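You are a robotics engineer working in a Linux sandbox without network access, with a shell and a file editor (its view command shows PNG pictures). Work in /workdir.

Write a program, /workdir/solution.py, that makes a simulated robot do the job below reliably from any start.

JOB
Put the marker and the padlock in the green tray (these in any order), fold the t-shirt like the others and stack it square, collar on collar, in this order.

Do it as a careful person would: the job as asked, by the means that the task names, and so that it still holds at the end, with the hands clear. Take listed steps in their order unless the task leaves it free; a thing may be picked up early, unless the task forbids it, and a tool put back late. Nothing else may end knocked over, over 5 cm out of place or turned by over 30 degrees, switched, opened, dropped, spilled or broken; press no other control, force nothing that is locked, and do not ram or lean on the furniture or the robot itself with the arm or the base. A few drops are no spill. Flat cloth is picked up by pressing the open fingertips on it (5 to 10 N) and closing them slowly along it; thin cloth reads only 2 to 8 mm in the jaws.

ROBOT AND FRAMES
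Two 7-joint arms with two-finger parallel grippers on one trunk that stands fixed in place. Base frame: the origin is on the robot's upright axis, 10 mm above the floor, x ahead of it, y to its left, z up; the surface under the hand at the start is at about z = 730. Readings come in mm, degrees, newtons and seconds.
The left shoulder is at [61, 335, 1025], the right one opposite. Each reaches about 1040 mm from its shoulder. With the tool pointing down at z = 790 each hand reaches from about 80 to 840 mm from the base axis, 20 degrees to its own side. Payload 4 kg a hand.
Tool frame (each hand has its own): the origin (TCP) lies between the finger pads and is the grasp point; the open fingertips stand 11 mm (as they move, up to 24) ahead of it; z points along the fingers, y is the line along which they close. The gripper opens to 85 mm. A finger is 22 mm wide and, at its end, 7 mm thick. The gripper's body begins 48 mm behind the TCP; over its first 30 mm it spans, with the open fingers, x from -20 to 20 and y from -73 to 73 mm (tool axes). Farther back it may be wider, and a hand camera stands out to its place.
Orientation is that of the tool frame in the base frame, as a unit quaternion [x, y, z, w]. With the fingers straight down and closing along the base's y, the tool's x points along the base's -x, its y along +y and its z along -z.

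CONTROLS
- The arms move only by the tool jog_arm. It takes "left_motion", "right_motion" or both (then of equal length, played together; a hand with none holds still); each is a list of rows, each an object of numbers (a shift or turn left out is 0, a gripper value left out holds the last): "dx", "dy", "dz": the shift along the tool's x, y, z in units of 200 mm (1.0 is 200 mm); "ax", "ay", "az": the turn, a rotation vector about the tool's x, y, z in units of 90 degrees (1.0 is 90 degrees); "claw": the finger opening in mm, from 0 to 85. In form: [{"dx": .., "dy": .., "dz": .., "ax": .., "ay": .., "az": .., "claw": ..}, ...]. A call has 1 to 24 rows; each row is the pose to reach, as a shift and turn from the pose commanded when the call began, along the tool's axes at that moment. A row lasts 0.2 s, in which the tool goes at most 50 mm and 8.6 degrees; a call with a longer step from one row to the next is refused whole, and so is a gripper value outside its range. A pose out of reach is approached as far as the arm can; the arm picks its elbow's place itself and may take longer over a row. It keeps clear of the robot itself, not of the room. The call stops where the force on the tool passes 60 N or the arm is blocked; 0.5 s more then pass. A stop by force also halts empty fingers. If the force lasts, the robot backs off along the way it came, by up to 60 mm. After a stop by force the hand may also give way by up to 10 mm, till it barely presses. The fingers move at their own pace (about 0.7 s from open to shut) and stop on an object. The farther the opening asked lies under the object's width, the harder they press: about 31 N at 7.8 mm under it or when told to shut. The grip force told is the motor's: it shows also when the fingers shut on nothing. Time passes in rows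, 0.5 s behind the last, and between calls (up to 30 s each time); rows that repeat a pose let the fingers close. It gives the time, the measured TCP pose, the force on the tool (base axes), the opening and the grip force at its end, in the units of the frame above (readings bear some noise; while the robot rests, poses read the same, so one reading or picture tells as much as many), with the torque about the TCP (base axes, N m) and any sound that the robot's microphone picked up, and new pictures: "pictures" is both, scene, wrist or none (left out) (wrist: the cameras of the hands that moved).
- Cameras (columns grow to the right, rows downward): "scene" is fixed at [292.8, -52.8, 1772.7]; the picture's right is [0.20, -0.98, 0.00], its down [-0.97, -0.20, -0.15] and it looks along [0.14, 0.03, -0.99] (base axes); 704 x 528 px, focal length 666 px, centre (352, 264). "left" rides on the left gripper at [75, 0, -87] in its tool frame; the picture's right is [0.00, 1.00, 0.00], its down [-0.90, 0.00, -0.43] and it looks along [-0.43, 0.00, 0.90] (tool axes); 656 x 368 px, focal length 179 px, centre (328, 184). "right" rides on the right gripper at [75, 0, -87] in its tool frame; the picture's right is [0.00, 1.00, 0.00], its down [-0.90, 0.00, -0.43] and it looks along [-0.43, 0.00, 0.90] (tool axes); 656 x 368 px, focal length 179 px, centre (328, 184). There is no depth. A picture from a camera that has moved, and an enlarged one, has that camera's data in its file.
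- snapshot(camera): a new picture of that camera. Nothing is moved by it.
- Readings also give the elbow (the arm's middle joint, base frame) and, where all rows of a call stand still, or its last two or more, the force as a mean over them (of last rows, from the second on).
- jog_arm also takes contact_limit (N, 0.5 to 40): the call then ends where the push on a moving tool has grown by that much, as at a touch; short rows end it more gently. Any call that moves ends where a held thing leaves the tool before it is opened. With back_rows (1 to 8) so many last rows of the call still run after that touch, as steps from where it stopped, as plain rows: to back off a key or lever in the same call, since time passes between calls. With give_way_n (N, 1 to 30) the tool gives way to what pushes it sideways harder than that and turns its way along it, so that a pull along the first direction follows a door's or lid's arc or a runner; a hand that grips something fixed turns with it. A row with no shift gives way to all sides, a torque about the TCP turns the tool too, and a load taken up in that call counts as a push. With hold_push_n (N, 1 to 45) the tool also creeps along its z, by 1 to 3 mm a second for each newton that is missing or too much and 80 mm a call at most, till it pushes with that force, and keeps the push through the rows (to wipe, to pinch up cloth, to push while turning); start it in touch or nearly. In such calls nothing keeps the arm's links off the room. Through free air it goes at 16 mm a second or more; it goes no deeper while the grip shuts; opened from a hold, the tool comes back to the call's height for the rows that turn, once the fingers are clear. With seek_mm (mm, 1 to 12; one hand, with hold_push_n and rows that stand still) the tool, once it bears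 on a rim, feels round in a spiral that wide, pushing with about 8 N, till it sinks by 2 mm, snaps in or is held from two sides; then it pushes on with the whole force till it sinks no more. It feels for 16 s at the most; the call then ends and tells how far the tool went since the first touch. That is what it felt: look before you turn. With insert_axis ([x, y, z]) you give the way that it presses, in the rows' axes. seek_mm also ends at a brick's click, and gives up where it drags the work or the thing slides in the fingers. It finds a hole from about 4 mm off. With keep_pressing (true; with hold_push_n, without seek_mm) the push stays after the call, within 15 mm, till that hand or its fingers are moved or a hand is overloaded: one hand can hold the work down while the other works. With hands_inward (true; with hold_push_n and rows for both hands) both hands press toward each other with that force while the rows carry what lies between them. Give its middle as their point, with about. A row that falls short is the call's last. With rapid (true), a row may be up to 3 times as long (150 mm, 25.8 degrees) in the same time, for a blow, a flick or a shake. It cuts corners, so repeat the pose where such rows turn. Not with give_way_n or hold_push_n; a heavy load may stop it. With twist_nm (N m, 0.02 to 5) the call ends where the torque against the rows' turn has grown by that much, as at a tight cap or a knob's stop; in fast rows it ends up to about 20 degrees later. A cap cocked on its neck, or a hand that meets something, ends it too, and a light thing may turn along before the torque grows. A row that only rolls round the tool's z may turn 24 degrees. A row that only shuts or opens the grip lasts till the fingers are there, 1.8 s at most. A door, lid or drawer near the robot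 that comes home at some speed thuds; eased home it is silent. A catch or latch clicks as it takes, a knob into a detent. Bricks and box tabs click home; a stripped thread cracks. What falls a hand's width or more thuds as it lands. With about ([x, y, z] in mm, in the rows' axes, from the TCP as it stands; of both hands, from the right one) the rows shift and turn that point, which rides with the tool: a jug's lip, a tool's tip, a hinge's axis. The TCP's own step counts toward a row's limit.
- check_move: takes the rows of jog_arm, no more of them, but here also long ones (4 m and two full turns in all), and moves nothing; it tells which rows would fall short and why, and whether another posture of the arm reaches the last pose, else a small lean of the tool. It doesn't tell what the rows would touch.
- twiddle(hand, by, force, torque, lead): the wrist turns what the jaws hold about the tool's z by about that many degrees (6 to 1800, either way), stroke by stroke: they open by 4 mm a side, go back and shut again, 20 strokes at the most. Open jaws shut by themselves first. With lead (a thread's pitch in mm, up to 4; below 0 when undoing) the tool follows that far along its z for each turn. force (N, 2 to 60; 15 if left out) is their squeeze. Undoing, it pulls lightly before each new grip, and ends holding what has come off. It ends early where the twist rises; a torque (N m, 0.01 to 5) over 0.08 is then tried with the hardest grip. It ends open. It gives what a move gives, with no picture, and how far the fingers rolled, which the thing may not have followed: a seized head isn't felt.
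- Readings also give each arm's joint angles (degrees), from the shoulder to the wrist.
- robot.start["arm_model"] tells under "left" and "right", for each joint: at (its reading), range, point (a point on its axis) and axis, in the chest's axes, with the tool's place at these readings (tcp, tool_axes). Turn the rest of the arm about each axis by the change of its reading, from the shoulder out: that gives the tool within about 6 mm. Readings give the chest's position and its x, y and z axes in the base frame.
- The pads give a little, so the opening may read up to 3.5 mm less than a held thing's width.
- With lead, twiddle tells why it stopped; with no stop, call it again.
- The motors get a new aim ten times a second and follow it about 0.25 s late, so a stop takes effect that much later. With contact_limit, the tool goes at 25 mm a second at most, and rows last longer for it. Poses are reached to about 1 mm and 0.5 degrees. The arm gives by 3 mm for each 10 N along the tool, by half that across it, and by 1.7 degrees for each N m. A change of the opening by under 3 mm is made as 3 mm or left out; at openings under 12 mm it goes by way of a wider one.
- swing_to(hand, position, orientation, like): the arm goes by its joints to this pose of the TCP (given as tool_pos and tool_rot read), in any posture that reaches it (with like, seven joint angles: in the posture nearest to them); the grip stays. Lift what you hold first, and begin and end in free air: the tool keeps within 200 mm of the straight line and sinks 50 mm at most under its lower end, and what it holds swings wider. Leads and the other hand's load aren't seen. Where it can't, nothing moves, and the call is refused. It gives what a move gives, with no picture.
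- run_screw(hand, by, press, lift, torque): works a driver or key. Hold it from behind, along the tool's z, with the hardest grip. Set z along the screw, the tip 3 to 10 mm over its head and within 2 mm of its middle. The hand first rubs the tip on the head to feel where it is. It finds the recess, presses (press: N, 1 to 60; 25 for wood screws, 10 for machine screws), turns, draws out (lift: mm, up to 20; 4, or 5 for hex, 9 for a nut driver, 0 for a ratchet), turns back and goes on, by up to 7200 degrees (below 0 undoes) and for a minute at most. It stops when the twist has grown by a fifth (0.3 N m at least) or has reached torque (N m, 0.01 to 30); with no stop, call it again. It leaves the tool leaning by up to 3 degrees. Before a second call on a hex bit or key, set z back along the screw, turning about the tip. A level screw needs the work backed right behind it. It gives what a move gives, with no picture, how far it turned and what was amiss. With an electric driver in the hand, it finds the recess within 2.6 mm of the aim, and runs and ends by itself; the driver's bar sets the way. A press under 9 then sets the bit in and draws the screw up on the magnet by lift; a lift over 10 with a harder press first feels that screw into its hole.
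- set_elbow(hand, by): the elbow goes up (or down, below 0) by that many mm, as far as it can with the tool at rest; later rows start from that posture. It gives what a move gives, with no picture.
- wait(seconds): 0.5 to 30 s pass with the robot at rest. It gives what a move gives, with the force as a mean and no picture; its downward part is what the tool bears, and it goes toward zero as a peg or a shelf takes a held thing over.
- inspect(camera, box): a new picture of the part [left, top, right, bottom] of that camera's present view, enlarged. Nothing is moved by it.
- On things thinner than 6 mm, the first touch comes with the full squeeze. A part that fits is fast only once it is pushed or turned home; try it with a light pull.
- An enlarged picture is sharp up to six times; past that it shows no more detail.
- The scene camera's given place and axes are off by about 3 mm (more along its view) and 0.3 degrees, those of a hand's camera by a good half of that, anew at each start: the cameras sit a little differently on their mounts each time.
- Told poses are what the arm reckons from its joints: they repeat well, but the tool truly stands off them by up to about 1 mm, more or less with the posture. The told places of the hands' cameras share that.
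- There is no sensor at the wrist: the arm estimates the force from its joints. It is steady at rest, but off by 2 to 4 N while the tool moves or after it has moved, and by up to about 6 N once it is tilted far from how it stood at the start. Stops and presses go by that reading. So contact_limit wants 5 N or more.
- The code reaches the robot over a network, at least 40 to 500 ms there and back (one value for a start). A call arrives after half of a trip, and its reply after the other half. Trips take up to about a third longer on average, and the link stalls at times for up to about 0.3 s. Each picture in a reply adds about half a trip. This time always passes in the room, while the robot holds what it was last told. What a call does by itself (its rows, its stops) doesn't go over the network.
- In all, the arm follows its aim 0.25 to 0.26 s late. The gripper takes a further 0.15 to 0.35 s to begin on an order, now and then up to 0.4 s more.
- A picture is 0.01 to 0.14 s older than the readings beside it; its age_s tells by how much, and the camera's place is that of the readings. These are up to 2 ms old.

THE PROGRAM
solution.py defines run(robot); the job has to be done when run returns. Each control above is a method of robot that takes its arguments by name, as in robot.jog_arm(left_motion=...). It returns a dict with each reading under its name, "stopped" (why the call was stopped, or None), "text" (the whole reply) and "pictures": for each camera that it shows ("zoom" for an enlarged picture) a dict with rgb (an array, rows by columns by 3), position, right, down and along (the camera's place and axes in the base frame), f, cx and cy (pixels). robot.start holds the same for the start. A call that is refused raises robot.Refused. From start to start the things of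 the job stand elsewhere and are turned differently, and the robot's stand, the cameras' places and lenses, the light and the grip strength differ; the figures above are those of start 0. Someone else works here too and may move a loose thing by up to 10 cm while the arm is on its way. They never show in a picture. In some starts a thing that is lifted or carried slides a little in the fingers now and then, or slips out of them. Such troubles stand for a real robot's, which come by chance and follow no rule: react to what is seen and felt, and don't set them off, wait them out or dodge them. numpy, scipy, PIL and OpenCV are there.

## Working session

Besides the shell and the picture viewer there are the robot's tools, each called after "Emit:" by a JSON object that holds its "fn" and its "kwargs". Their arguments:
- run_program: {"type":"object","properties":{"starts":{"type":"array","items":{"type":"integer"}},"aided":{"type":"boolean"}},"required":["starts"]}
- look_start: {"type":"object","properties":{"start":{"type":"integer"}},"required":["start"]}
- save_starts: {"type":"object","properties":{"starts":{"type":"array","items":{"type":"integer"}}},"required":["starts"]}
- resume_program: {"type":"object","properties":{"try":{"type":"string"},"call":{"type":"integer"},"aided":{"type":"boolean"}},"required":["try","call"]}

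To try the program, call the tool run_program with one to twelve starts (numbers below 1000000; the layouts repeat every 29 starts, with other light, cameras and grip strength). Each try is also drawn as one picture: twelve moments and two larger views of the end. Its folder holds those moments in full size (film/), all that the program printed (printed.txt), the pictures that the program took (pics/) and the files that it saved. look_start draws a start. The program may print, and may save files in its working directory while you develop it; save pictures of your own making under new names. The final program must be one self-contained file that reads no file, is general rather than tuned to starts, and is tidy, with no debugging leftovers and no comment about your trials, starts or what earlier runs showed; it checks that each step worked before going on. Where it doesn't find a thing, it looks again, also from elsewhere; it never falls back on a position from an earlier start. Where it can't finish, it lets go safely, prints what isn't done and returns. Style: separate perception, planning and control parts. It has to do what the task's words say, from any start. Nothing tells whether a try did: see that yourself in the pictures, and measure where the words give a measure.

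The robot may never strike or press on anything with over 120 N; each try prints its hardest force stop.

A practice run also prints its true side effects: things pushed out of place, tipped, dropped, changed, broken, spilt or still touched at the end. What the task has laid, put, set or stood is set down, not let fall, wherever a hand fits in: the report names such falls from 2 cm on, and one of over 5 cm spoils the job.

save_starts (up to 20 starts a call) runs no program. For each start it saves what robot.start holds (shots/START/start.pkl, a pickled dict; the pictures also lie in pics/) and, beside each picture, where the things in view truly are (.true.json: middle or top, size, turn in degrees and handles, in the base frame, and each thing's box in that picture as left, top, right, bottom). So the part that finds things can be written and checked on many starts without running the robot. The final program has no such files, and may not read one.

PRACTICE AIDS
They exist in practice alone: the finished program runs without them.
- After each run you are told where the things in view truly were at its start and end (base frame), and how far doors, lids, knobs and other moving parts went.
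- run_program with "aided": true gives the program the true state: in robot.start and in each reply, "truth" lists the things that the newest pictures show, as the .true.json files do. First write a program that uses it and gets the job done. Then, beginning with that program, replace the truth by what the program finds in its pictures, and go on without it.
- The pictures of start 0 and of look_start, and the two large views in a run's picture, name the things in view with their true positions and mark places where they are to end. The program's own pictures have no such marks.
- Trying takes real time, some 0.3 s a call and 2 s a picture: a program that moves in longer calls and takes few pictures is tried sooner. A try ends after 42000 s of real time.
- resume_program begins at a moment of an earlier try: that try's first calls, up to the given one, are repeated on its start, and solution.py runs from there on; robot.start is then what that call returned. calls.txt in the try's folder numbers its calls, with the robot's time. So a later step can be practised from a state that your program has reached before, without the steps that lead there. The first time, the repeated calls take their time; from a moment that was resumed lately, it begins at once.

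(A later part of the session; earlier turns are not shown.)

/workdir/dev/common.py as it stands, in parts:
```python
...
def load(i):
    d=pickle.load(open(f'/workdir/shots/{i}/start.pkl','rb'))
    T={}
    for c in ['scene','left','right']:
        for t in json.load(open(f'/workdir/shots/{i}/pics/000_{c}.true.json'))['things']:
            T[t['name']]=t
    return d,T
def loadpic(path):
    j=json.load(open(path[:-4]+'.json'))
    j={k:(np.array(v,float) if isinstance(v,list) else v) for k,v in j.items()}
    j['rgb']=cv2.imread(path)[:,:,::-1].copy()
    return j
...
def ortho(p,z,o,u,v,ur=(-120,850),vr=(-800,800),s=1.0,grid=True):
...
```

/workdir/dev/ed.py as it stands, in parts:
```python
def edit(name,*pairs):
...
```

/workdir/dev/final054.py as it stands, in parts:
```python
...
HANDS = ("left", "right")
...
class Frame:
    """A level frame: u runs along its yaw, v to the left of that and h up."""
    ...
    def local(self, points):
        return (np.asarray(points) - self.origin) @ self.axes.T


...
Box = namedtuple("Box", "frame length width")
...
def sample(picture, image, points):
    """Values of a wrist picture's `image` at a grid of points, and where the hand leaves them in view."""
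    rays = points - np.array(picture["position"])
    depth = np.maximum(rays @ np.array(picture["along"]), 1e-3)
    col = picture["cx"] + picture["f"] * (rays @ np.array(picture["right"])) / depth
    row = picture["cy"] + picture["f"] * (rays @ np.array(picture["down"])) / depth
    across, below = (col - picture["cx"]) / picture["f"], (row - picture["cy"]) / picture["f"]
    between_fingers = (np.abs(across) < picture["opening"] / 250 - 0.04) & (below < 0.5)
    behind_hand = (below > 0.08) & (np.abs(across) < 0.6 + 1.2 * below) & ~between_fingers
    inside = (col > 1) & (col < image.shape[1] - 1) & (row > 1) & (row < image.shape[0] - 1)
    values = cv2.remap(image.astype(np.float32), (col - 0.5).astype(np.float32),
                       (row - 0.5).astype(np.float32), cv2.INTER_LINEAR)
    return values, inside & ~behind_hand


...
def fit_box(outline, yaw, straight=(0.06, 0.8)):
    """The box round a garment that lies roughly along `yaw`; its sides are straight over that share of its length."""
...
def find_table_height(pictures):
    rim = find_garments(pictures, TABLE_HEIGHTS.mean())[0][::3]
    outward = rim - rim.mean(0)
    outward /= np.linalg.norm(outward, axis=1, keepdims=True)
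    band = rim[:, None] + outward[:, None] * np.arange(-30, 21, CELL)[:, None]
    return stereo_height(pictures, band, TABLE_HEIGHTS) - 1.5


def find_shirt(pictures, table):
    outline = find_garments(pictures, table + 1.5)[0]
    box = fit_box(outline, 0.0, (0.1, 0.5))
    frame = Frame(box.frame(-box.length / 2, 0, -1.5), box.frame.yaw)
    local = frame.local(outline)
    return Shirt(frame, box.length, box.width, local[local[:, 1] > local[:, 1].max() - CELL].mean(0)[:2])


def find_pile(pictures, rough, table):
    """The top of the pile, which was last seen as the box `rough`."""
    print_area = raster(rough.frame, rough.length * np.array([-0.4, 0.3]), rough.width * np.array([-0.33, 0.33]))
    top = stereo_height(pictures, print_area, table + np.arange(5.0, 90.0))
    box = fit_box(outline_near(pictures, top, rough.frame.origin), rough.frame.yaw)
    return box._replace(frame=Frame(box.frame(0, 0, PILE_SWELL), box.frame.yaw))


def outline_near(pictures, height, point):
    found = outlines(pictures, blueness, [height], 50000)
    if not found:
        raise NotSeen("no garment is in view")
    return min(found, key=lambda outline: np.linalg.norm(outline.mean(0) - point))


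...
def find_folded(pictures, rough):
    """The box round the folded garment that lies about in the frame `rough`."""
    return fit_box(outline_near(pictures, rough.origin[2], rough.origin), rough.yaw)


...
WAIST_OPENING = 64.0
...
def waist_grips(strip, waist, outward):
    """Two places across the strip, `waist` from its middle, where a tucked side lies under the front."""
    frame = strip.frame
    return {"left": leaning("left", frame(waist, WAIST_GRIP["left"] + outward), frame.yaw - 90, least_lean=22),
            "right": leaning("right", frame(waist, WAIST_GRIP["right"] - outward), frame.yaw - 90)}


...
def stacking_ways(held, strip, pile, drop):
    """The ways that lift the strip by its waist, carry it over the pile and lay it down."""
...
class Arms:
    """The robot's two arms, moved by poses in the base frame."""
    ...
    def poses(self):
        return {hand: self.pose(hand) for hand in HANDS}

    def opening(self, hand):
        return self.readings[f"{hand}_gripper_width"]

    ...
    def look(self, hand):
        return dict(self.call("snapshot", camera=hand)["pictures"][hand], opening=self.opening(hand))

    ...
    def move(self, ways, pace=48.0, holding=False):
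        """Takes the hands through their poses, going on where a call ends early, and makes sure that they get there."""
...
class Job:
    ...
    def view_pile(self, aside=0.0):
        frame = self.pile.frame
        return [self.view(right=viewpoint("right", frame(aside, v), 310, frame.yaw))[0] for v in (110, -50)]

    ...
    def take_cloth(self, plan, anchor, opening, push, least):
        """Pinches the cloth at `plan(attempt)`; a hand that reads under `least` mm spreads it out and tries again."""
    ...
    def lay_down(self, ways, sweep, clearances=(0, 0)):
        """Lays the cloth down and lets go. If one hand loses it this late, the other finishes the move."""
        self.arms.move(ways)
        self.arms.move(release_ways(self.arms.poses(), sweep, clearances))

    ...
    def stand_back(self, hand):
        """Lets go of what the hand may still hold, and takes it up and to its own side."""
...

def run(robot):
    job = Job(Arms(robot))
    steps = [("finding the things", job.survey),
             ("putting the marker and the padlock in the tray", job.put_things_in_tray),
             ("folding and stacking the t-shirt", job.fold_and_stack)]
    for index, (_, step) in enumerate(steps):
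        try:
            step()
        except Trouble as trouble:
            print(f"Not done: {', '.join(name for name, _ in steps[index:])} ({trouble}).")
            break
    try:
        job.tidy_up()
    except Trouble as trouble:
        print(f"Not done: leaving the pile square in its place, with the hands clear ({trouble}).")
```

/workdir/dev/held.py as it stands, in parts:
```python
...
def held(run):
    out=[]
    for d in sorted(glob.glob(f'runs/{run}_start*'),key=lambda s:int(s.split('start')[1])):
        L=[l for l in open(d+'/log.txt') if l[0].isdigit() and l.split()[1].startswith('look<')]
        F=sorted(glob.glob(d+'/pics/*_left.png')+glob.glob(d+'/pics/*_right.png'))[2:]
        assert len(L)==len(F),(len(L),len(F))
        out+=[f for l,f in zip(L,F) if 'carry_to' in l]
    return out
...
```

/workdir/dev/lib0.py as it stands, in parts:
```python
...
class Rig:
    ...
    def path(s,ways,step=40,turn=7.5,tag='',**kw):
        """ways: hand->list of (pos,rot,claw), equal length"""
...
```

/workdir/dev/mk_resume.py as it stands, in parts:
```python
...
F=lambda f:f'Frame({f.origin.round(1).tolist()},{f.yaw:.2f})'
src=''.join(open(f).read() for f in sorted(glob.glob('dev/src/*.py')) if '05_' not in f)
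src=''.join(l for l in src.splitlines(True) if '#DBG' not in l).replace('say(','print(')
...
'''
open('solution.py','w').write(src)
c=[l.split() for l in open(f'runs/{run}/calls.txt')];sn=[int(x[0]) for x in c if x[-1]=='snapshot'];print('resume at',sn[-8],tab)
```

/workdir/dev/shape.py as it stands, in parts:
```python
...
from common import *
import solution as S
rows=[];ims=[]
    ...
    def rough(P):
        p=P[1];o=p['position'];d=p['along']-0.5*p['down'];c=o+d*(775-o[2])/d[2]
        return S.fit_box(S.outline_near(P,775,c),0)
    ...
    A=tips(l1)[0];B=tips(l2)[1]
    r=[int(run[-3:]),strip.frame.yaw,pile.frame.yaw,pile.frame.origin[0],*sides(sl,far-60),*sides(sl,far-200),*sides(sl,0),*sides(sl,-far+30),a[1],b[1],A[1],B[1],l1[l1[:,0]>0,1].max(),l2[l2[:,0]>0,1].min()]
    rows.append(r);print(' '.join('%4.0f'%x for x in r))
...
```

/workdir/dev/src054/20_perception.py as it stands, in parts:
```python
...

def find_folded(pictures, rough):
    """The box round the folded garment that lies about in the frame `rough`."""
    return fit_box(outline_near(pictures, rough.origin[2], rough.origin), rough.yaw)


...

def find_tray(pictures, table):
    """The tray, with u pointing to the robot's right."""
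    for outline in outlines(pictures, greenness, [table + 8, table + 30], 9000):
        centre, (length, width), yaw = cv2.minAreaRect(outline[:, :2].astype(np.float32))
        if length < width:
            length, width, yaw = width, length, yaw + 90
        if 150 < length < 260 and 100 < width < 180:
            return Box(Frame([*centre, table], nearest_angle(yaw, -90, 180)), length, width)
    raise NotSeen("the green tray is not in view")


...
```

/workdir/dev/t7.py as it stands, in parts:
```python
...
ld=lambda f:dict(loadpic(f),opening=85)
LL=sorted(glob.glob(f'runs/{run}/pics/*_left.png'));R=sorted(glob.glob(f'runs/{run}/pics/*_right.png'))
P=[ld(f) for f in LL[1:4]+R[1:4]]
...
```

View /workdir/out/o.png

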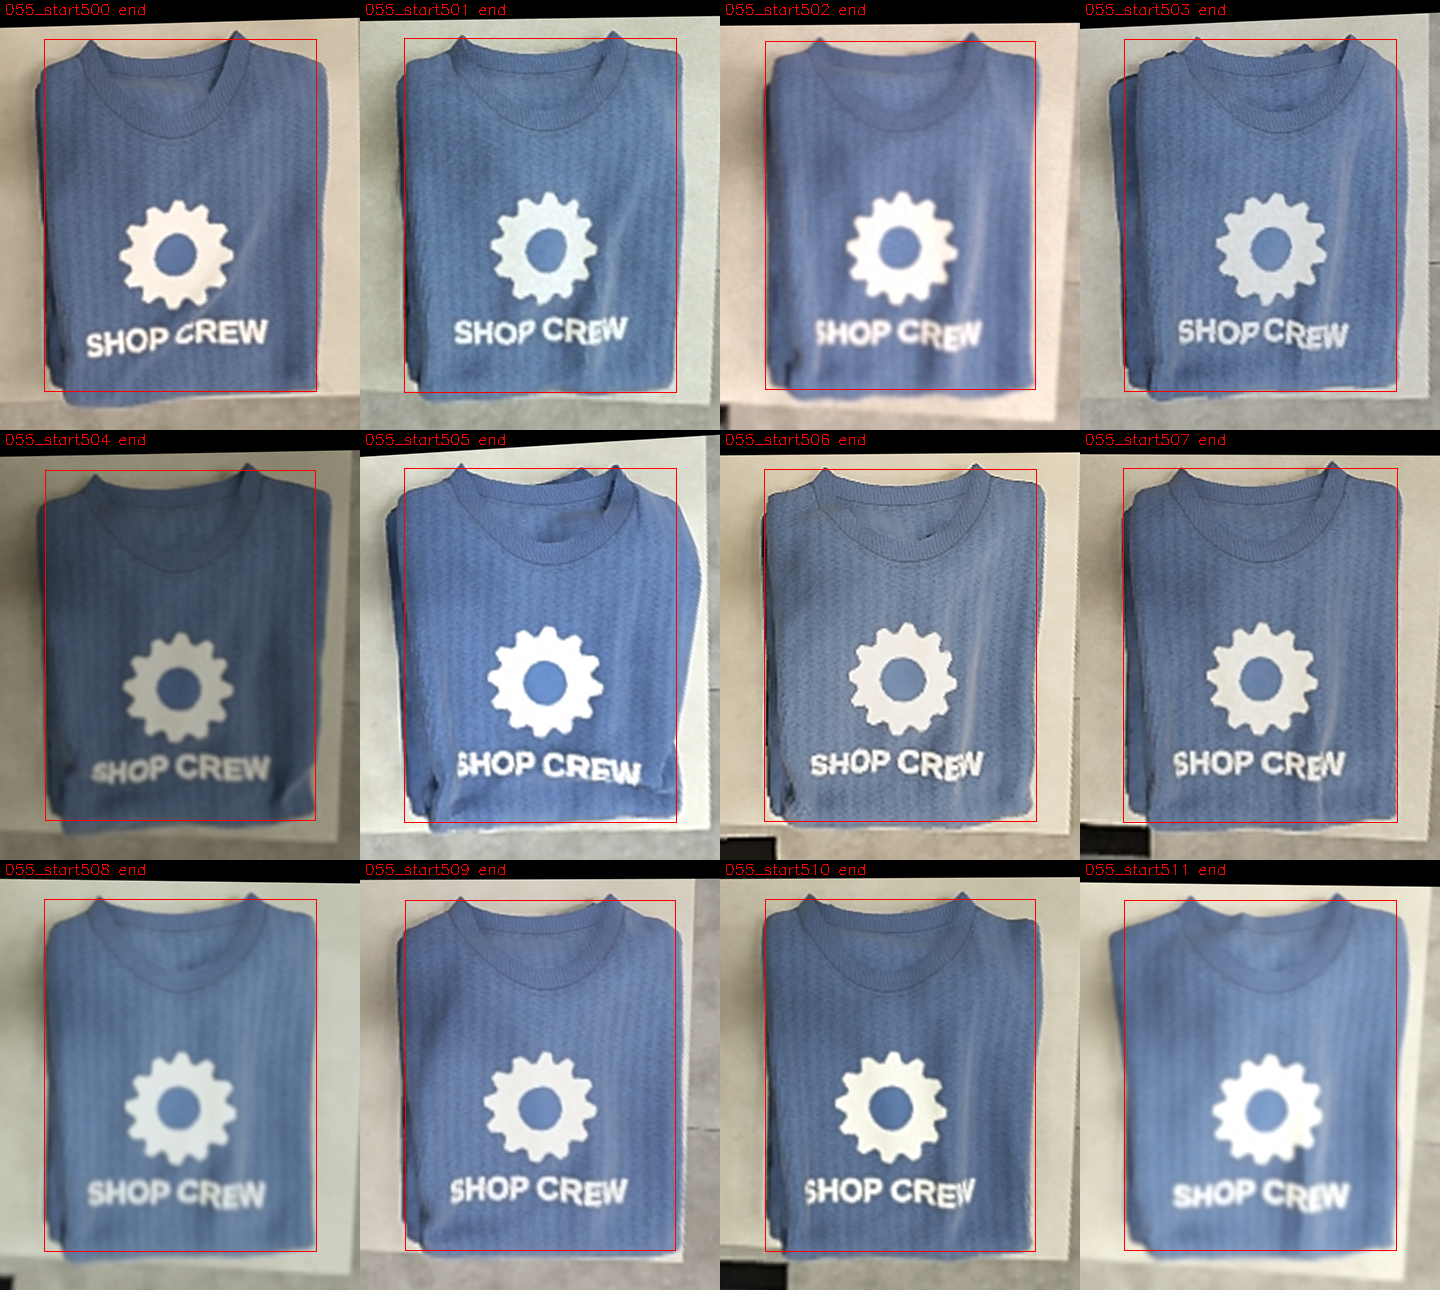

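```bash
cd /workdir
sed -i "s/pile.frame.origin\[0\],\*sides/pile.frame.origin[0],pile.frame.origin[1],S.left_reach(pile,strip.length\/2-18,40),*sides/" dev/shape.py; python dev/shape.py 050 055; cp out/shape.npy out/shape_new.npy; python dev/shape.py 049 048 | tail -6;  python dev/shape.py 038 039 040 | tail -6
```

```text
runs/050_start436 NotSeen('no garment is in view')
 437   -2    8  481 -459  949  131 -134  133 -133  133 -135  138 -140   70  -81   70  -82  138 -145
 438   -5   -4  438 -515 1010  130 -135  133 -131  128 -132  137 -141   71  -82   78  -75  138 -148
 440   -3    6  443 -444  919  129 -130  129 -130  132 -129  129 -140   79  -74   72  -81  138 -150
 445   -2    4  485 -439  953  130 -132  130 -132  130 -132  132 -138   77  -78   85  -66  139 -137
 449   -2    3  395 -456  913  126 -134  130 -130  130 -131  133 -135   75  -76   80  -71  138 -139
 451   -3   10  505 -460  960  130 -135  133 -133  133 -134  131 -138   76  -77   84  -64  157 -144
 453   -3   -1  443 -440  945  126 -132  129 -130  132 -130  133 -137   67  -84   63  -84  138 -141
 457   -3   -1  440 -429  936  132 -134  133 -131  128 -131  135 -138   75  -80   79  -73  139 -142
 460   -3   -3  500 -454  997  135 -141  137 -136  132 -135  135 -140   56  -89   48  -83  142 -154
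 463   -2    1  451 -427  932  124 -133  127 -129  131 -128  133 -134   72  -79   74  -77  138 -141
 466   -2    7  541 -494 1016  127 -133  130 -130  130 -130  133 -134   71  -81   76  -76  139 -142
 500   -2    5  511 -446  974  128 -132  130 -130  130 -129  130 -137   79  -75   80  -67  138 -150
 501   -3   -4  457 -456  975  130 -136  132 -131  132 -132  131 -138   73  -81   71  -83  139 -144
 502   -2    3  395 -463  916  122 -134  126 -129  128 -129  133 -134   74  -78   81  -73  138 -138
 503    0    4  481 -467  969  122 -142  128 -134  136 -130  136 -168   64  -88   48 -106  138 -159
 504   -2    3  453 -436  934  127 -134  128 -130  131 -129  129 -134   77  -76   79  -71  141 -146
 505   -2    7  506 -452  966  125 -135  129 -131  131 -130  131 -135   73  -81   60  -81  138 -163
 506   -2   -2  409 -441  926  126 -132  129 -131  129 -129  131 -138   72  -80   73  -80  138 -140
 507   -2    3  396 -458  915  127 -137  131 -133  133 -131  135 -136   75  -79   78  -75  139 -139
 508   -2    3  428 -432  914  124 -132  128 -128  128 -129  130 -138   78  -76   83  -72  138 -136
 509   -3    9  504 -453  956  126 -135  129 -131  131 -130  130 -137   74  -76   74  -80  139 -146
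 510   -2    2  407 -443  910  123 -130  127 -128  127 -128  127 -137   82  -68   92  -62  141 -138
 511   -4   -2  445 -437  943  131 -130  131 -128  130 -131  130 -136   73  -80   70  -77  151 -143
 479   -2    3  457 -452  949  127 -134  130 -131  131 -131  132 -138   73  -79   74  -76  140 -145
28.2  1.0  4.0 41.2 19.6 30.3  3.3  3.0  2.4  2.0  2.1  2.0  2.7  6.6  5.5  4.4 10.6  8.8  4.5  6.7
 0.0 -0.2  0.1 -0.3  0.1 -0.4 -0.1  0.7 -0.3  0.6 -0.6  0.3 -0.4  0.5  0.9  0.8  1.0  0.9  0.1  0.7
-0.1 -0.2  0.1 -0.1  0.2 -0.2  0.1  0.6  0.0  0.4 -0.6  0.1 -0.5  0.7  0.7  0.7  0.9  1.0  0.3  0.6
-0.0 -0.2  0.1  0.2  0.1  0.1  0.3  0.0  0.4 -0.1  0.2 -0.3 -0.2  0.1  0.0  0.0  0.1  0.3  1.0  0.0
-0.0 -0.1 -0.2 -0.5  0.2 -0.5 -0.1  0.5 -0.2  0.5 -0.5  0.2 -0.2  0.5  0.4  0.5  0.7  0.6  0.0  1.0
 381   -3    2  461 -462  961  130 -136  132 -133  132 -132  134 -139   74  -79   71  -74  143 -144
33.5  1.1  3.9 40.0 22.0 31.2  4.2  3.5  3.0  2.9  2.7  2.7  3.8  3.8  4.9  4.5 12.9 13.6 10.4  6.2
 0.3 -0.3 -0.7 -0.6  0.2 -0.2 -0.2  0.0 -0.2  0.1 -0.3  0.2  0.2 -0.3  0.3  0.2  1.0  0.5  0.1  0.7
 0.4 -0.3 -0.2 -0.1 -0.1  0.0  0.3 -0.2  0.3 -0.3  0.0 -0.2  0.2 -0.1  0.0 -0.1  0.5  1.0  0.7  0.7
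 0.4 -0.1  0.0  0.1  0.0  0.1  0.6 -0.4  0.7 -0.6  0.4 -0.6  0.4 -0.1 -0.4 -0.5  0.1  0.7  1.0  0.3
 0.3 -0.3 -0.4 -0.3  0.0 -0.1 -0.2  0.0 -0.2  0.2 -0.4  0.3  0.1  0.1  0.1  0.0  0.7  0.7  0.3  1.0
 304   -3    2  447 -458  948  129 -134  131 -132  133 -133  135 -140   71  -82   72  -81  141 -145
27.4  0.9  3.7 41.0 21.1 31.1  2.8  2.3  2.1  2.2  2.2  1.9  3.1  3.0  5.1  4.7  9.1  9.8  6.2  7.0
-0.1  0.5  0.3  0.0  0.2 -0.2 -0.4  0.3 -0.3  0.2 -0.1  0.3 -0.4  0.4  0.7  0.7  1.0  0.9  0.3  0.8
-0.3  0.5  0.4  0.0  0.2 -0.2 -0.3  0.3 -0.2  0.1 -0.1  0.3 -0.4  0.4  0.7  0.7  0.9  1.0  0.2  0.8
 0.0 -0.1 -0.1  0.0 -0.1  0.1  0.0 -0.3  0.0 -0.1  0.2 -0.1 -0.1  0.4  0.2  0.2  0.3  0.2  1.0  0.2
-0.3  0.4  0.0 -0.3  0.1 -0.3 -0.4  0.3 -0.3  0.2 -0.2  0.1 -0.1  0.2  0.3  0.3  0.8  0.8  0.2  1.0
```

```bash
cd /workdir; cat > dev/strips.py <<'E'
import sys,glob,re,os;sys.path[:0]=['dev','.']
from common import *
import final054 as S
cols=[]
for run in sys.argv[1:]:
    run='runs/'+run.replace('_','_start')
    LL=sorted(glob.glob(run+'/pics/*_left.png'));L=LL[-1]
    R=sorted(glob.glob(run+'/pics/*_right.png'))
    ld=lambda f:dict(loadpic(f),opening=85)
    P=[ld(f) for f in LL[1:4]+R[1:4]]
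    tab=S.find_table_height(P);sh=S.find_shirt(P,tab)
    bf=[f for f in R if f<L]
    sp=[ld(LL[-2]),ld(bf[-3])];cp=[ld(LL[-4]),ld(bf[-4])]
    c=(sp[0]['position']+sp[1]['position'])/2;c[2]=tab+5
    f=S.find_folded(sp,S.Frame(c,-4)).frame
    def two(P,f,o,vr):
        return np.vstack([ortho(P[1],tab+4,o,f.ahead,f.left,(0,390),vr,1.5,False),ortho(P[0],tab+4,o,f.ahead,f.left,(-390,0),vr,1.5,False)])
    a=two(cp,sh.frame,sh.frame(350,0),(-310,200));b=two(sp,f,f.origin,(-255,255))
    im=np.vstack([a,b]);cv2.putText(im,run[5:],(4,14),0,.5,(255,0,0),1);cols.append(im)
cv2.imwrite('out/o.png',np.hstack(cols)[...,::-1])
E
python dev/strips.py 055_503 050_460 055_505 050_451
```

```text
(no output)
```

View /workdir/out/o.png

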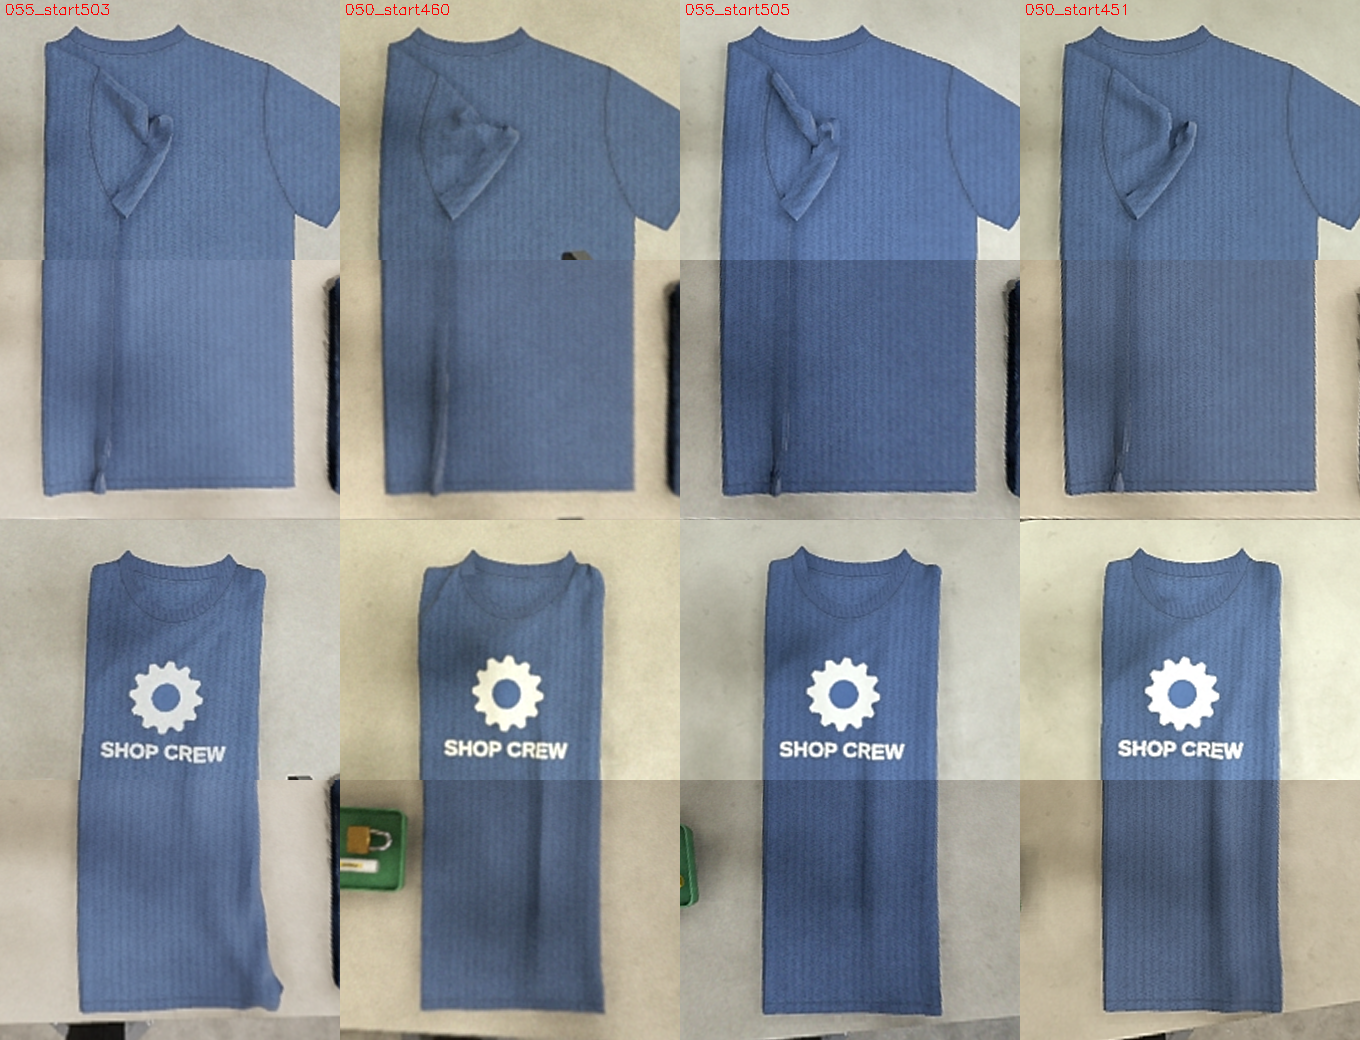

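```bash
cd /workdir; sed -n '/^PAT/,$p' dev/hooks.py | cut -c1-200 | head -50; cat > dev/t8.py <<'E'
import sys,glob,re,os;sys.path[:0]=['dev','.']
from common import *
import final054 as S
def tips(loc):
    a=loc[loc[:,1]>20];b=loc[loc[:,1]<-20]
    f=lambda a:a[a[:,0]>a[:,0].max()-2.5].mean(0)
    return f(a),f(b)
D={int(r[0]):r for r in np.load('out/shape_new.npy')};rows=[]
for run in sorted(glob.glob('runs/050*')+glob.glob('runs/055*')):
    k=int(run[-3:])
    if k not in D: continue
    LL=sorted(glob.glob(run+'/pics/*_left.png'));L=LL[-1]
    R=sorted(glob.glob(run+'/pics/*_right.png'))
    ld=lambda f:dict(loadpic(f),opening=85)
    bf=[f for f in R if f<L]
    tab=S.find_table_height([ld(f) for f in LL[1:4]+R[1:4]])
    sp=[ld(LL[-2]),ld(bf[-3])]
    c=(sp[0]['position']+sp[1]['position'])/2;c[2]=tab+5
    o=S.outline_near(sp,tab+5,c)
    a=S.fit_box(o,-4);b=S.fit_box(o,-4,(0.35,0.9))
    mid=lambda box:np.mean([t[1] for t in tips(box.frame.local(o))])
    r=D[k];rows.append([k,b.frame.yaw-a.frame.yaw,a.frame.local(b.frame.origin)[1],mid(a),mid(b),r[3],r[5],r[2],(r[-4]+r[-3])/2,r[-2],r[-1]])
rows=np.array(rows);np.set_printoptions(precision=1,suppress=True,linewidth=150);print(rows[np.argsort(rows[:,6])]);print(rows.mean(0),rows.std(0));np.set_printoptions(precision=2);print(np.corrcoef(rows.T)[[-3,-1]])
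E
python dev/t8.py
```

```text
PAT = [(12, -20), (3, -15)]
def h_pat(job):
    pile = job.pile; f = pile.frame
    def measure():
        P = [job.view(right=viewpoint("right", f(0, v), 280, f.yaw))[0] for v in (130, -130)]
        local = f.local(outline_near(P, f.origin[2] + 4, f.origin)); res = {}
        for side in (1, -1):
            k = np.argmax(side * local[:, 1]); res[side] = (side * local[k, 1] - pile.width / 2, local[k, 0])
        say("over", *[np.array(x) for x in res.values()], "ends %.0f %.0f" % (-local[:, 0].min() - pile.length / 2, local[:, 0].max() - pile.length / 2))
        return res
    did = 0
    for side, (over, u) in measure().items():
        if over > PAT_OVER:
            u = min(u, pile.length / 2 - 70); did = 1
            way = [(over + 12, 110), (over + 12, -24)] + PAT + [(PAT[-1][0] + 22, PAT[-1][1]), (PAT[-1][0] + 22, 110)]
            poses = [reachable("right", f(u, side * (pile.width / 2 + 11 + o), h), tool(f.yaw - 90), 50) for o, h in way]
            job.arms.move({"right": poses[:2]}); job.arms.move({"right": poses[2:-1]}, pace=8); job.arms.move({"right": poses[-1:]})
    if did:
        measure(); final_views(job, "patted")

def peek(job, tag, cam="right"):
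    job.arms.call("snapshot", camera=cam)
    for t in job.arms.readings.get("truth") or []:
        if t["name"] == "blue t-shirt": say(tag, *job.pile.frame.local(t["own_corners"]).astype(int), "neck", job.pile.frame.local(t["neck"]).astype(int))
def h_stack(job):
    arms = job.arms; strip, front = job.extra; arms.shut = dict.fromkeys(HANDS, True)
    lift, carry, lay = stacking_ways(arms.poses(), strip, job.pile, front - WAIST_OPENING / 2)
    arms.move(lift, holding=True); peek(job, "lift")
    arms.move(carry, holding=True); peek(job, "carry")
    for _ in range(WAITS): arms.call("wait", seconds=0.5); peek(job, "wait")
    arms.move(lay); peek(job, "lay"); arms.look("left")
    arms.move(release_ways(arms.poses(), -40 * job.pile.frame.ahead, (11, 0))); peek(job, "rel")
    job.stand_back("left")
    with suppress(Trouble): job.check_stack()
    h_pat(job)
WAITS = 0
def h_rel(job):
    arms = job.arms; arms.shut = dict.fromkeys(HANDS, True); held = arms.poses(); out = -job.pile.frame.ahead
    say([job.pile.frame.local(held[h].tip) for h in HANDS], [held[h].rotation.apply(UP) @ job.pile.frame.axes.T * 100 for h in HANDS])
    arms.move(as_ways([[shifted(held[h], out * s[0] + UP * s[1], s[2]) for h, s in zip(HANDS, pair)] for pair in zip(*REL)])); peek(job, "rel")
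    job.stand_back("left")
    with suppress(Trouble): job.check_stack()
    h_pat(job)

FORCE_RETRY = False
TRIAL = []
def h_trial(job, strip):
    for u, (anchor, opening, push) in zip((-125, -225), TRIAL):
        job.arms.pinch(waist_grips(strip, u, 0), anchor * strip.frame.ahead, opening, push)
        say("trial", u, anchor, opening, push, [job.arms.opening(h) for h in HANDS])
[[ 510.    -0.4    0.1    7.8   10.   406.8  910.5    2.2   15.2  140.7 -138. ]
 [ 449.    -0.5    0.1    0.4    3.3  395.3  912.7    2.6    4.2  138.2 -138.5]
 [ 508.    -0.4   -0.     0.7    3.2  427.6  914.     2.9    5.3  138.4 -136.4]
 [ 507.    -0.7    0.3   -0.7    2.8  396.2  914.6    2.6    1.6  139.5 -139.4]
 [ 502.    -0.7    0.3   -0.8    3.2  394.7  916.2    2.7    3.8  137.8 -137.9]
 [ 440.    -0.4    0.6    3.8    5.3  442.7  919.5    6.    -4.6  138.1 -149.7]
 [ 506.    -0.3    0.3   -2.9   -1.2  408.7  926.2   -2.1   -3.8  138.  -140.2]
 [ 463.    -0.7    0.4   -2.1    1.8  451.3  931.6    0.9   -1.9  138.  -140.8]
 [ 504.    -0.6    0.4    0.6    4.   453.4  933.6    2.8    4.2  140.8 -146. ]
 [ 457.     0.4   -0.6   -2.5   -4.   439.7  936.    -1.4    3.1  139.2 -142.1]
 [ 511.     0.3   -0.4   -3.1   -4.6  445.1  943.5   -1.6   -3.9  150.7 -142.6]
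 [ 453.    -0.4    0.3   -7.4   -5.6  442.7  945.3   -1.2  -10.2  137.8 -140.7]
 [ 437.    -0.1    0.1   -5.5   -4.7  480.7  948.9    8.2   -6.3  137.8 -145.1]
 [ 445.    -0.2    0.1   -0.7    0.6  484.5  952.7    4.     9.5  139.2 -137.1]
 [ 509.    -0.6    0.4   -0.9    2.   503.7  956.5    8.8   -3.   139.  -146.5]
 [ 451.    -0.3    0.1   -0.8    0.8  504.9  960.3    9.6   10.   157.3 -143.9]
 [ 505.    -0.7    0.4   -4.4   -0.8  506.4  966.1    6.8  -10.4  138.  -162.5]
 [ 503.    -1.7    1.4  -11.7   -3.   481.3  969.2    4.2  -29.2  137.9 -158.8]
 [ 500.    -0.3    0.3    2.2    3.5  511.1  973.8    4.6    6.5  137.6 -149.8]
 [ 501.    -0.3    0.1   -3.6   -1.9  456.6  974.6   -3.5   -5.9  138.5 -144.3]
 [ 460.     0.2   -0.6  -16.6  -17.2  500.2  996.8   -2.5  -17.7  142.2 -154.5]
 [ 438.     0.1   -1.    -4.4   -4.2  438.2 1010.    -4.3    1.3  138.2 -148.4]
 [ 466.    -0.1   -0.5   -4.3   -3.4  541.3 1016.     7.5    0.4  138.6 -142. ]]
[ 479.3   -0.4    0.1   -2.5   -0.4  457.1  949.1    2.6   -1.4  140.1 -144.6] [28.2  0.4  0.5  4.9  5.2 41.2 30.3  4.   9.4  4.5  6.7]
[[-0.03  0.35 -0.32  0.81  0.62 -0.26 -0.34  0.13  1.    0.21  0.68]
 [-0.05  0.25 -0.24  0.5   0.36 -0.55 -0.52 -0.16  0.68  0.05  1.  ]]
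```

```bash
cd /workdir; ls runs/054_start436/film | tr '\n' ' '; tail -42 runs/055_start505/calls.txt | tr '\n' ';'; cat > dev/mk_watch.py <<'E'
# test program that resumes just before the waist pinch and watches the stacking
import sys,glob;sys.path[:0]=['dev','.']
from common import *
import final054 as S
run=sys.argv[1];extra=sys.argv[2] if len(sys.argv)>2 else ''
ld=lambda f:dict(loadpic(f),opening=85)
LL=sorted(glob.glob(f'runs/{run}/pics/*_left.png'));R=sorted(glob.glob(f'runs/{run}/pics/*_right.png'))
P=[ld(f) for f in LL[1:4]+R[1:4]]
tab=S.find_table_height(P)
bf=[f for f in R if f<LL[-1]];before=[ld(f) for f in bf[-2:]];sp=[ld(LL[-2]),ld(bf[-3])]
p=before[1];o=p['position'];d=p['along']-0.5*p['down'];c=o+d*(775-o[2])/d[2]
pile=S.find_pile(before,S.fit_box(S.outline_near(before,775,c),0),tab)
c=(sp[0]['position']+sp[1]['position'])/2;c[2]=tab+5
strip=S.find_folded(sp,S.Frame(c,-4))
B=lambda b:f'Box(Frame({b.frame.origin.round(1).tolist()},{b.frame.yaw:.2f}),{b.length:.1f},{b.width:.1f})'
src=''.join(open(f).read() for f in sorted(glob.glob('dev/src/*.py')) if '05_' not in f)
src=''.join(l for l in src.splitlines(True) if '#DBG' not in l).replace('say(','print(')
src+=f'''
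PUSH=10
{extra}
def run(robot):
    import pickle
    job=Job(Arms(robot));arms=job.arms;job.table={tab};job.pile={B(pile)};strip={B(strip)}
    front=strip.length/2+14
    job.take_cloth(lambda attempt: waist_grips(strip, strip.length / 2 - front, 7 * attempt),anchor=np.zeros(3), opening=WAIST_OPENING, push=PUSH, least=3)
    def peek():
        print([arms.opening(h) for h in HANDS],end=" ");arms.look("left");arms.look("right");robot.snapshot(camera="scene")
    peek()
    lift,carry,lay=stacking_ways(arms.poses(),strip,job.pile,front-WAIST_OPENING/2)
    for ways in (lift,carry):
        arms.move(ways,holding=True);peek()
    job.lay_down(lay, -(WAIST_OPENING / 2 + 8) * job.pile.frame.ahead, clearances=(17, 0))
    job.stand_back("left")
    f=job.pile.frame;P=job.view_pile()
    l=f.local(outline_near(P,f.origin[2]+8,f.origin));print("over L %.0f R %.0f"%(l[:,1].max()-job.pile.width/2,-l[:,1].min()-job.pile.width/2))
    pickle.dump(([dict(p,rgb=np.asarray(p["rgb"])) for p in P],f.origin,f.yaw),open("res.pkl","wb"))
'''
open('solution.py','w').write(src)
c=[l.split() for l in open(f'runs/{run}/calls.txt')];sn=[int(x[0]) for x in c if x[-1]=='snapshot'];print('resume at',sn[-6],tab)
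E
python dev/mk_watch.py 055_start505; cat dev/fin3.py
```

```text
00_69s.png 01_84s.png 02_98s.png 03_114s.png 04_132s.png 05_156s.png 06_165s.png 07_184s.png 08_207s.png 09_237s.png 10_267s.png 11_290s.png 56 121.3 s snapshot;57 121.8 s snapshot;58 125.6 s jog_arm;59 129.6 s jog_arm;60 132.0 s jog_arm;61 135.5 s jog_arm;62 135.8 s snapshot;63 140.2 s jog_arm;64 143.3 s jog_arm;65 146.6 s jog_arm;66 146.9 s snapshot;67 147.4 s snapshot;68 153.2 s jog_arm;69 157.0 s jog_arm;70 159.4 s jog_arm;71 163.5 s jog_arm;72 163.8 s snapshot;73 166.3 s jog_arm;74 166.6 s snapshot;75 171.2 s jog_arm;76 178.2 s jog_arm;77 179.2 s jog_arm;78 183.2 s jog_arm;79 187.5 s jog_arm;80 192.3 s jog_arm;81 195.5 s jog_arm;82 199.4 s jog_arm;83 199.7 s snapshot;84 203.4 s jog_arm;85 203.7 s snapshot;86 206.2 s jog_arm;87 206.4 s snapshot;88 208.4 s jog_arm;89 210.8 s jog_arm;90 214.3 s jog_arm;91 218.1 s jog_arm;92 219.7 s jog_arm;93 223.0 s jog_arm;94 223.2 s snapshot;95 225.8 s jog_arm;96 226.1 s snapshot;97 229.2 s jog_arm;resume at 74 736.5
import sys,glob,os;sys.path[:0]=['dev','.']
from common import *
import final038 as S
ims=[]
for run in sorted(sum([glob.glob(f'runs/{a}*') for a in sys.argv[1:]],[])):
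    P,o,y=pickle.load(open(run+'/res.pkl','rb'));f=S.Frame(o+[0,0,8],y)
    l1,l2=(f.local(S.outline_near([p],o[2]+8,o)) for p in P)
    print(run[5:],'L %.0f R %.0f'%(l1[l1[:,0]>0,1].max(),l2[l2[:,0]>0,1].min()))
    im=ortho(P[0],o[2]+8,o,f.ahead,f.left,(-215,215),(-180,180),1.33,False)
    cv2.rectangle(im,(135-102,161-132),(135+102,161+132),(255,0,0),1);cv2.putText(im,run[5:],(4,14),0,.5,(255,0,0),1);ims.append(im)
cv2.imwrite('out/o.png',np.hstack(ims)[...,::-1])
```

Emit:
{"fn": "resume_program", "kwargs": {"try": "055_start505", "call": 74}}

```text
start 505: the program ran to its end; ended at 214 s after 21 calls; force stops 0; side effects: wj pile was pushed out of place; picture: runs/056_start505/film.png
truly, at the start (base frame, mm): marker middle [387.0, 86.0, 743.0], turned -10.0 degrees; finds top [530.0, 196.0, 738.0], turned -86.0 degrees; padlock middle [394.0, 204.0, 742.0], turned 47.0 degrees; blue t-shirt middle [692.0, -183.0, 736.0], its own corners (two of the hem, then the upper outer ends) [[342.0, -457.0, 735.0], [308.0, 40.0, 735.0], [849.0, 190.0, 735.0], [898.0, -532.0, 735.0]], the middle of its top edge [1004.0, -162.0, 735.0], 100% lying open; green tray middle [530.0, 196.0, 749.0], turned -86.0 degrees
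truly, at the end (base frame, mm): marker middle [509.0, 186.0, 747.0], turned -86.0 degrees; finds top [531.0, 196.0, 738.0], turned -86.0 degrees; padlock middle [546.0, 235.0, 746.0], turned 4.0 degrees; blue t-shirt middle [497.0, -456.0, 787.0], its own corners (two of the hem, then the upper outer ends) [[629.0, -422.0, 783.0], [667.0, -523.0, 778.0], [573.0, -407.0, 800.0], [581.0, -468.0, 778.0]], the middle of its top edge [671.0, -437.0, 774.0], 27% lying open; folded blue t-shirt middle [505.0, -450.0, 763.0], turned -83.0 degrees; folded blue t-shirt middle [520.0, -449.0, 743.0], turned -86.0 degrees; green tray middle [531.0, 196.0, 749.0], turned -86.0 degrees
[10.9, 7.9] [10.6, 7.6] [9.9, 7.6] over L 1 R 19
```

```bash
cd /workdir; cat > dev/watch.py <<'E'
import sys,glob;sys.path[:0]=['dev','.']
from common import *
import final054 as S
rows=[]
for run in sorted(sum([glob.glob(f'runs/{a}*') for a in sys.argv[1:]],[])):
    F=sorted(glob.glob(run+'/film/*.png'))
    T=[cv2.resize(cv2.imread(f)[0:300,250:590],None,fx=.94,fy=.94) for f in F[4:9]]
    L=sorted(glob.glob(run+'/pics/*_left.png'))[-4:-1];R=sorted(glob.glob(run+'/pics/*_right.png'))[-5:-2]
    rows.append(np.hstack(T))
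    for X in (L,R): rows.append(cv2.resize(np.hstack([cv2.imread(f) for f in X]),(rows[0].shape[1],300)))
cv2.imwrite('out/o.png',np.vstack(rows))
E
python dev/watch.py 056; ls runs/056*/film runs/056*/pics/*.png | tr '\n' ' '
```

```text
runs/056_start505/pics/096_right.png runs/056_start505/pics/101_left.png runs/056_start505/pics/102_right.png runs/056_start505/pics/103_scene.png runs/056_start505/pics/105_left.png runs/056_start505/pics/106_right.png runs/056_start505/pics/107_scene.png runs/056_start505/pics/109_left.png runs/056_start505/pics/110_right.png runs/056_start505/pics/111_scene.png runs/056_start505/pics/117_right.png runs/056_start505/pics/119_right.png  runs/056_start505/film: 00_0s.png 01_17s.png 02_37s.png 03_51s.png 04_70s.png 05_82s.png 06_108s.png 07_121s.png 08_153s.png 09_182s.png 10_196s.png 11_214s.png 
```

View /workdir/out/o.png

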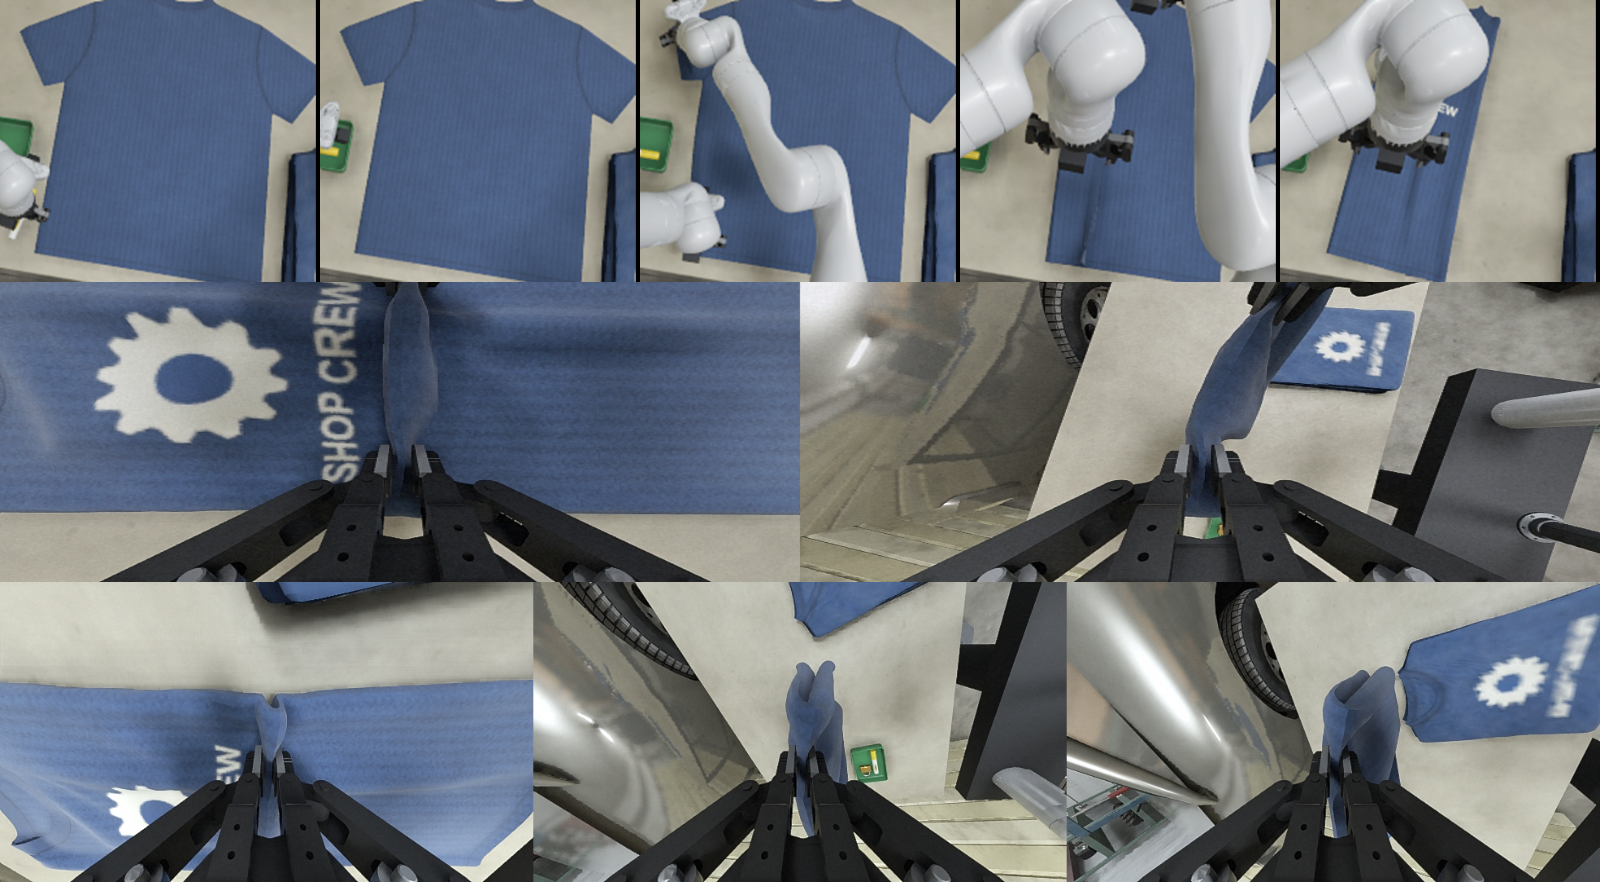

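```bash
cd /workdir; cat > /tmp/e2.py <<'E'
import sys;sys.path[:0]=['dev']
from ed import edit
edit('20_perception.py',
('''def find_folded(pictures, rough):''','''def find_tray(''','''def find_strip(pictures, rough):
    """The box round the strip that lies about in the frame `rough`, in line with the half that is to end on top."""
    return fit_box(outline_near(pictures, rough.origin[2], rough.origin), rough.yaw, (0.35, 0.9))


def find_stack(pictures, rough):
    """The box round the stack, as wide as its outermost points lie apart, so that an overhanging shoulder counts."""
    outline = outline_near(pictures, rough.origin[2], rough.origin)
    box = fit_box(outline, rough.yaw)
    return box._replace(width=np.ptp(box.frame.local(outline)[:, 1]))


'''))
edit('50_job.py',('find_folded(','find_strip('))
E
python /tmp/e2.py; python dev/final.py; cp solution.py dev/final057.py; cp -r dev/src dev/src057; sed -i 's/import solution as S/import final054 as S/' dev/fin2.py dev/shape.py dev/flap.py
```

```text
undefined set()
unused {None, '__call__', '__init__', 'run', '_'}
1168 lines; long: []
```

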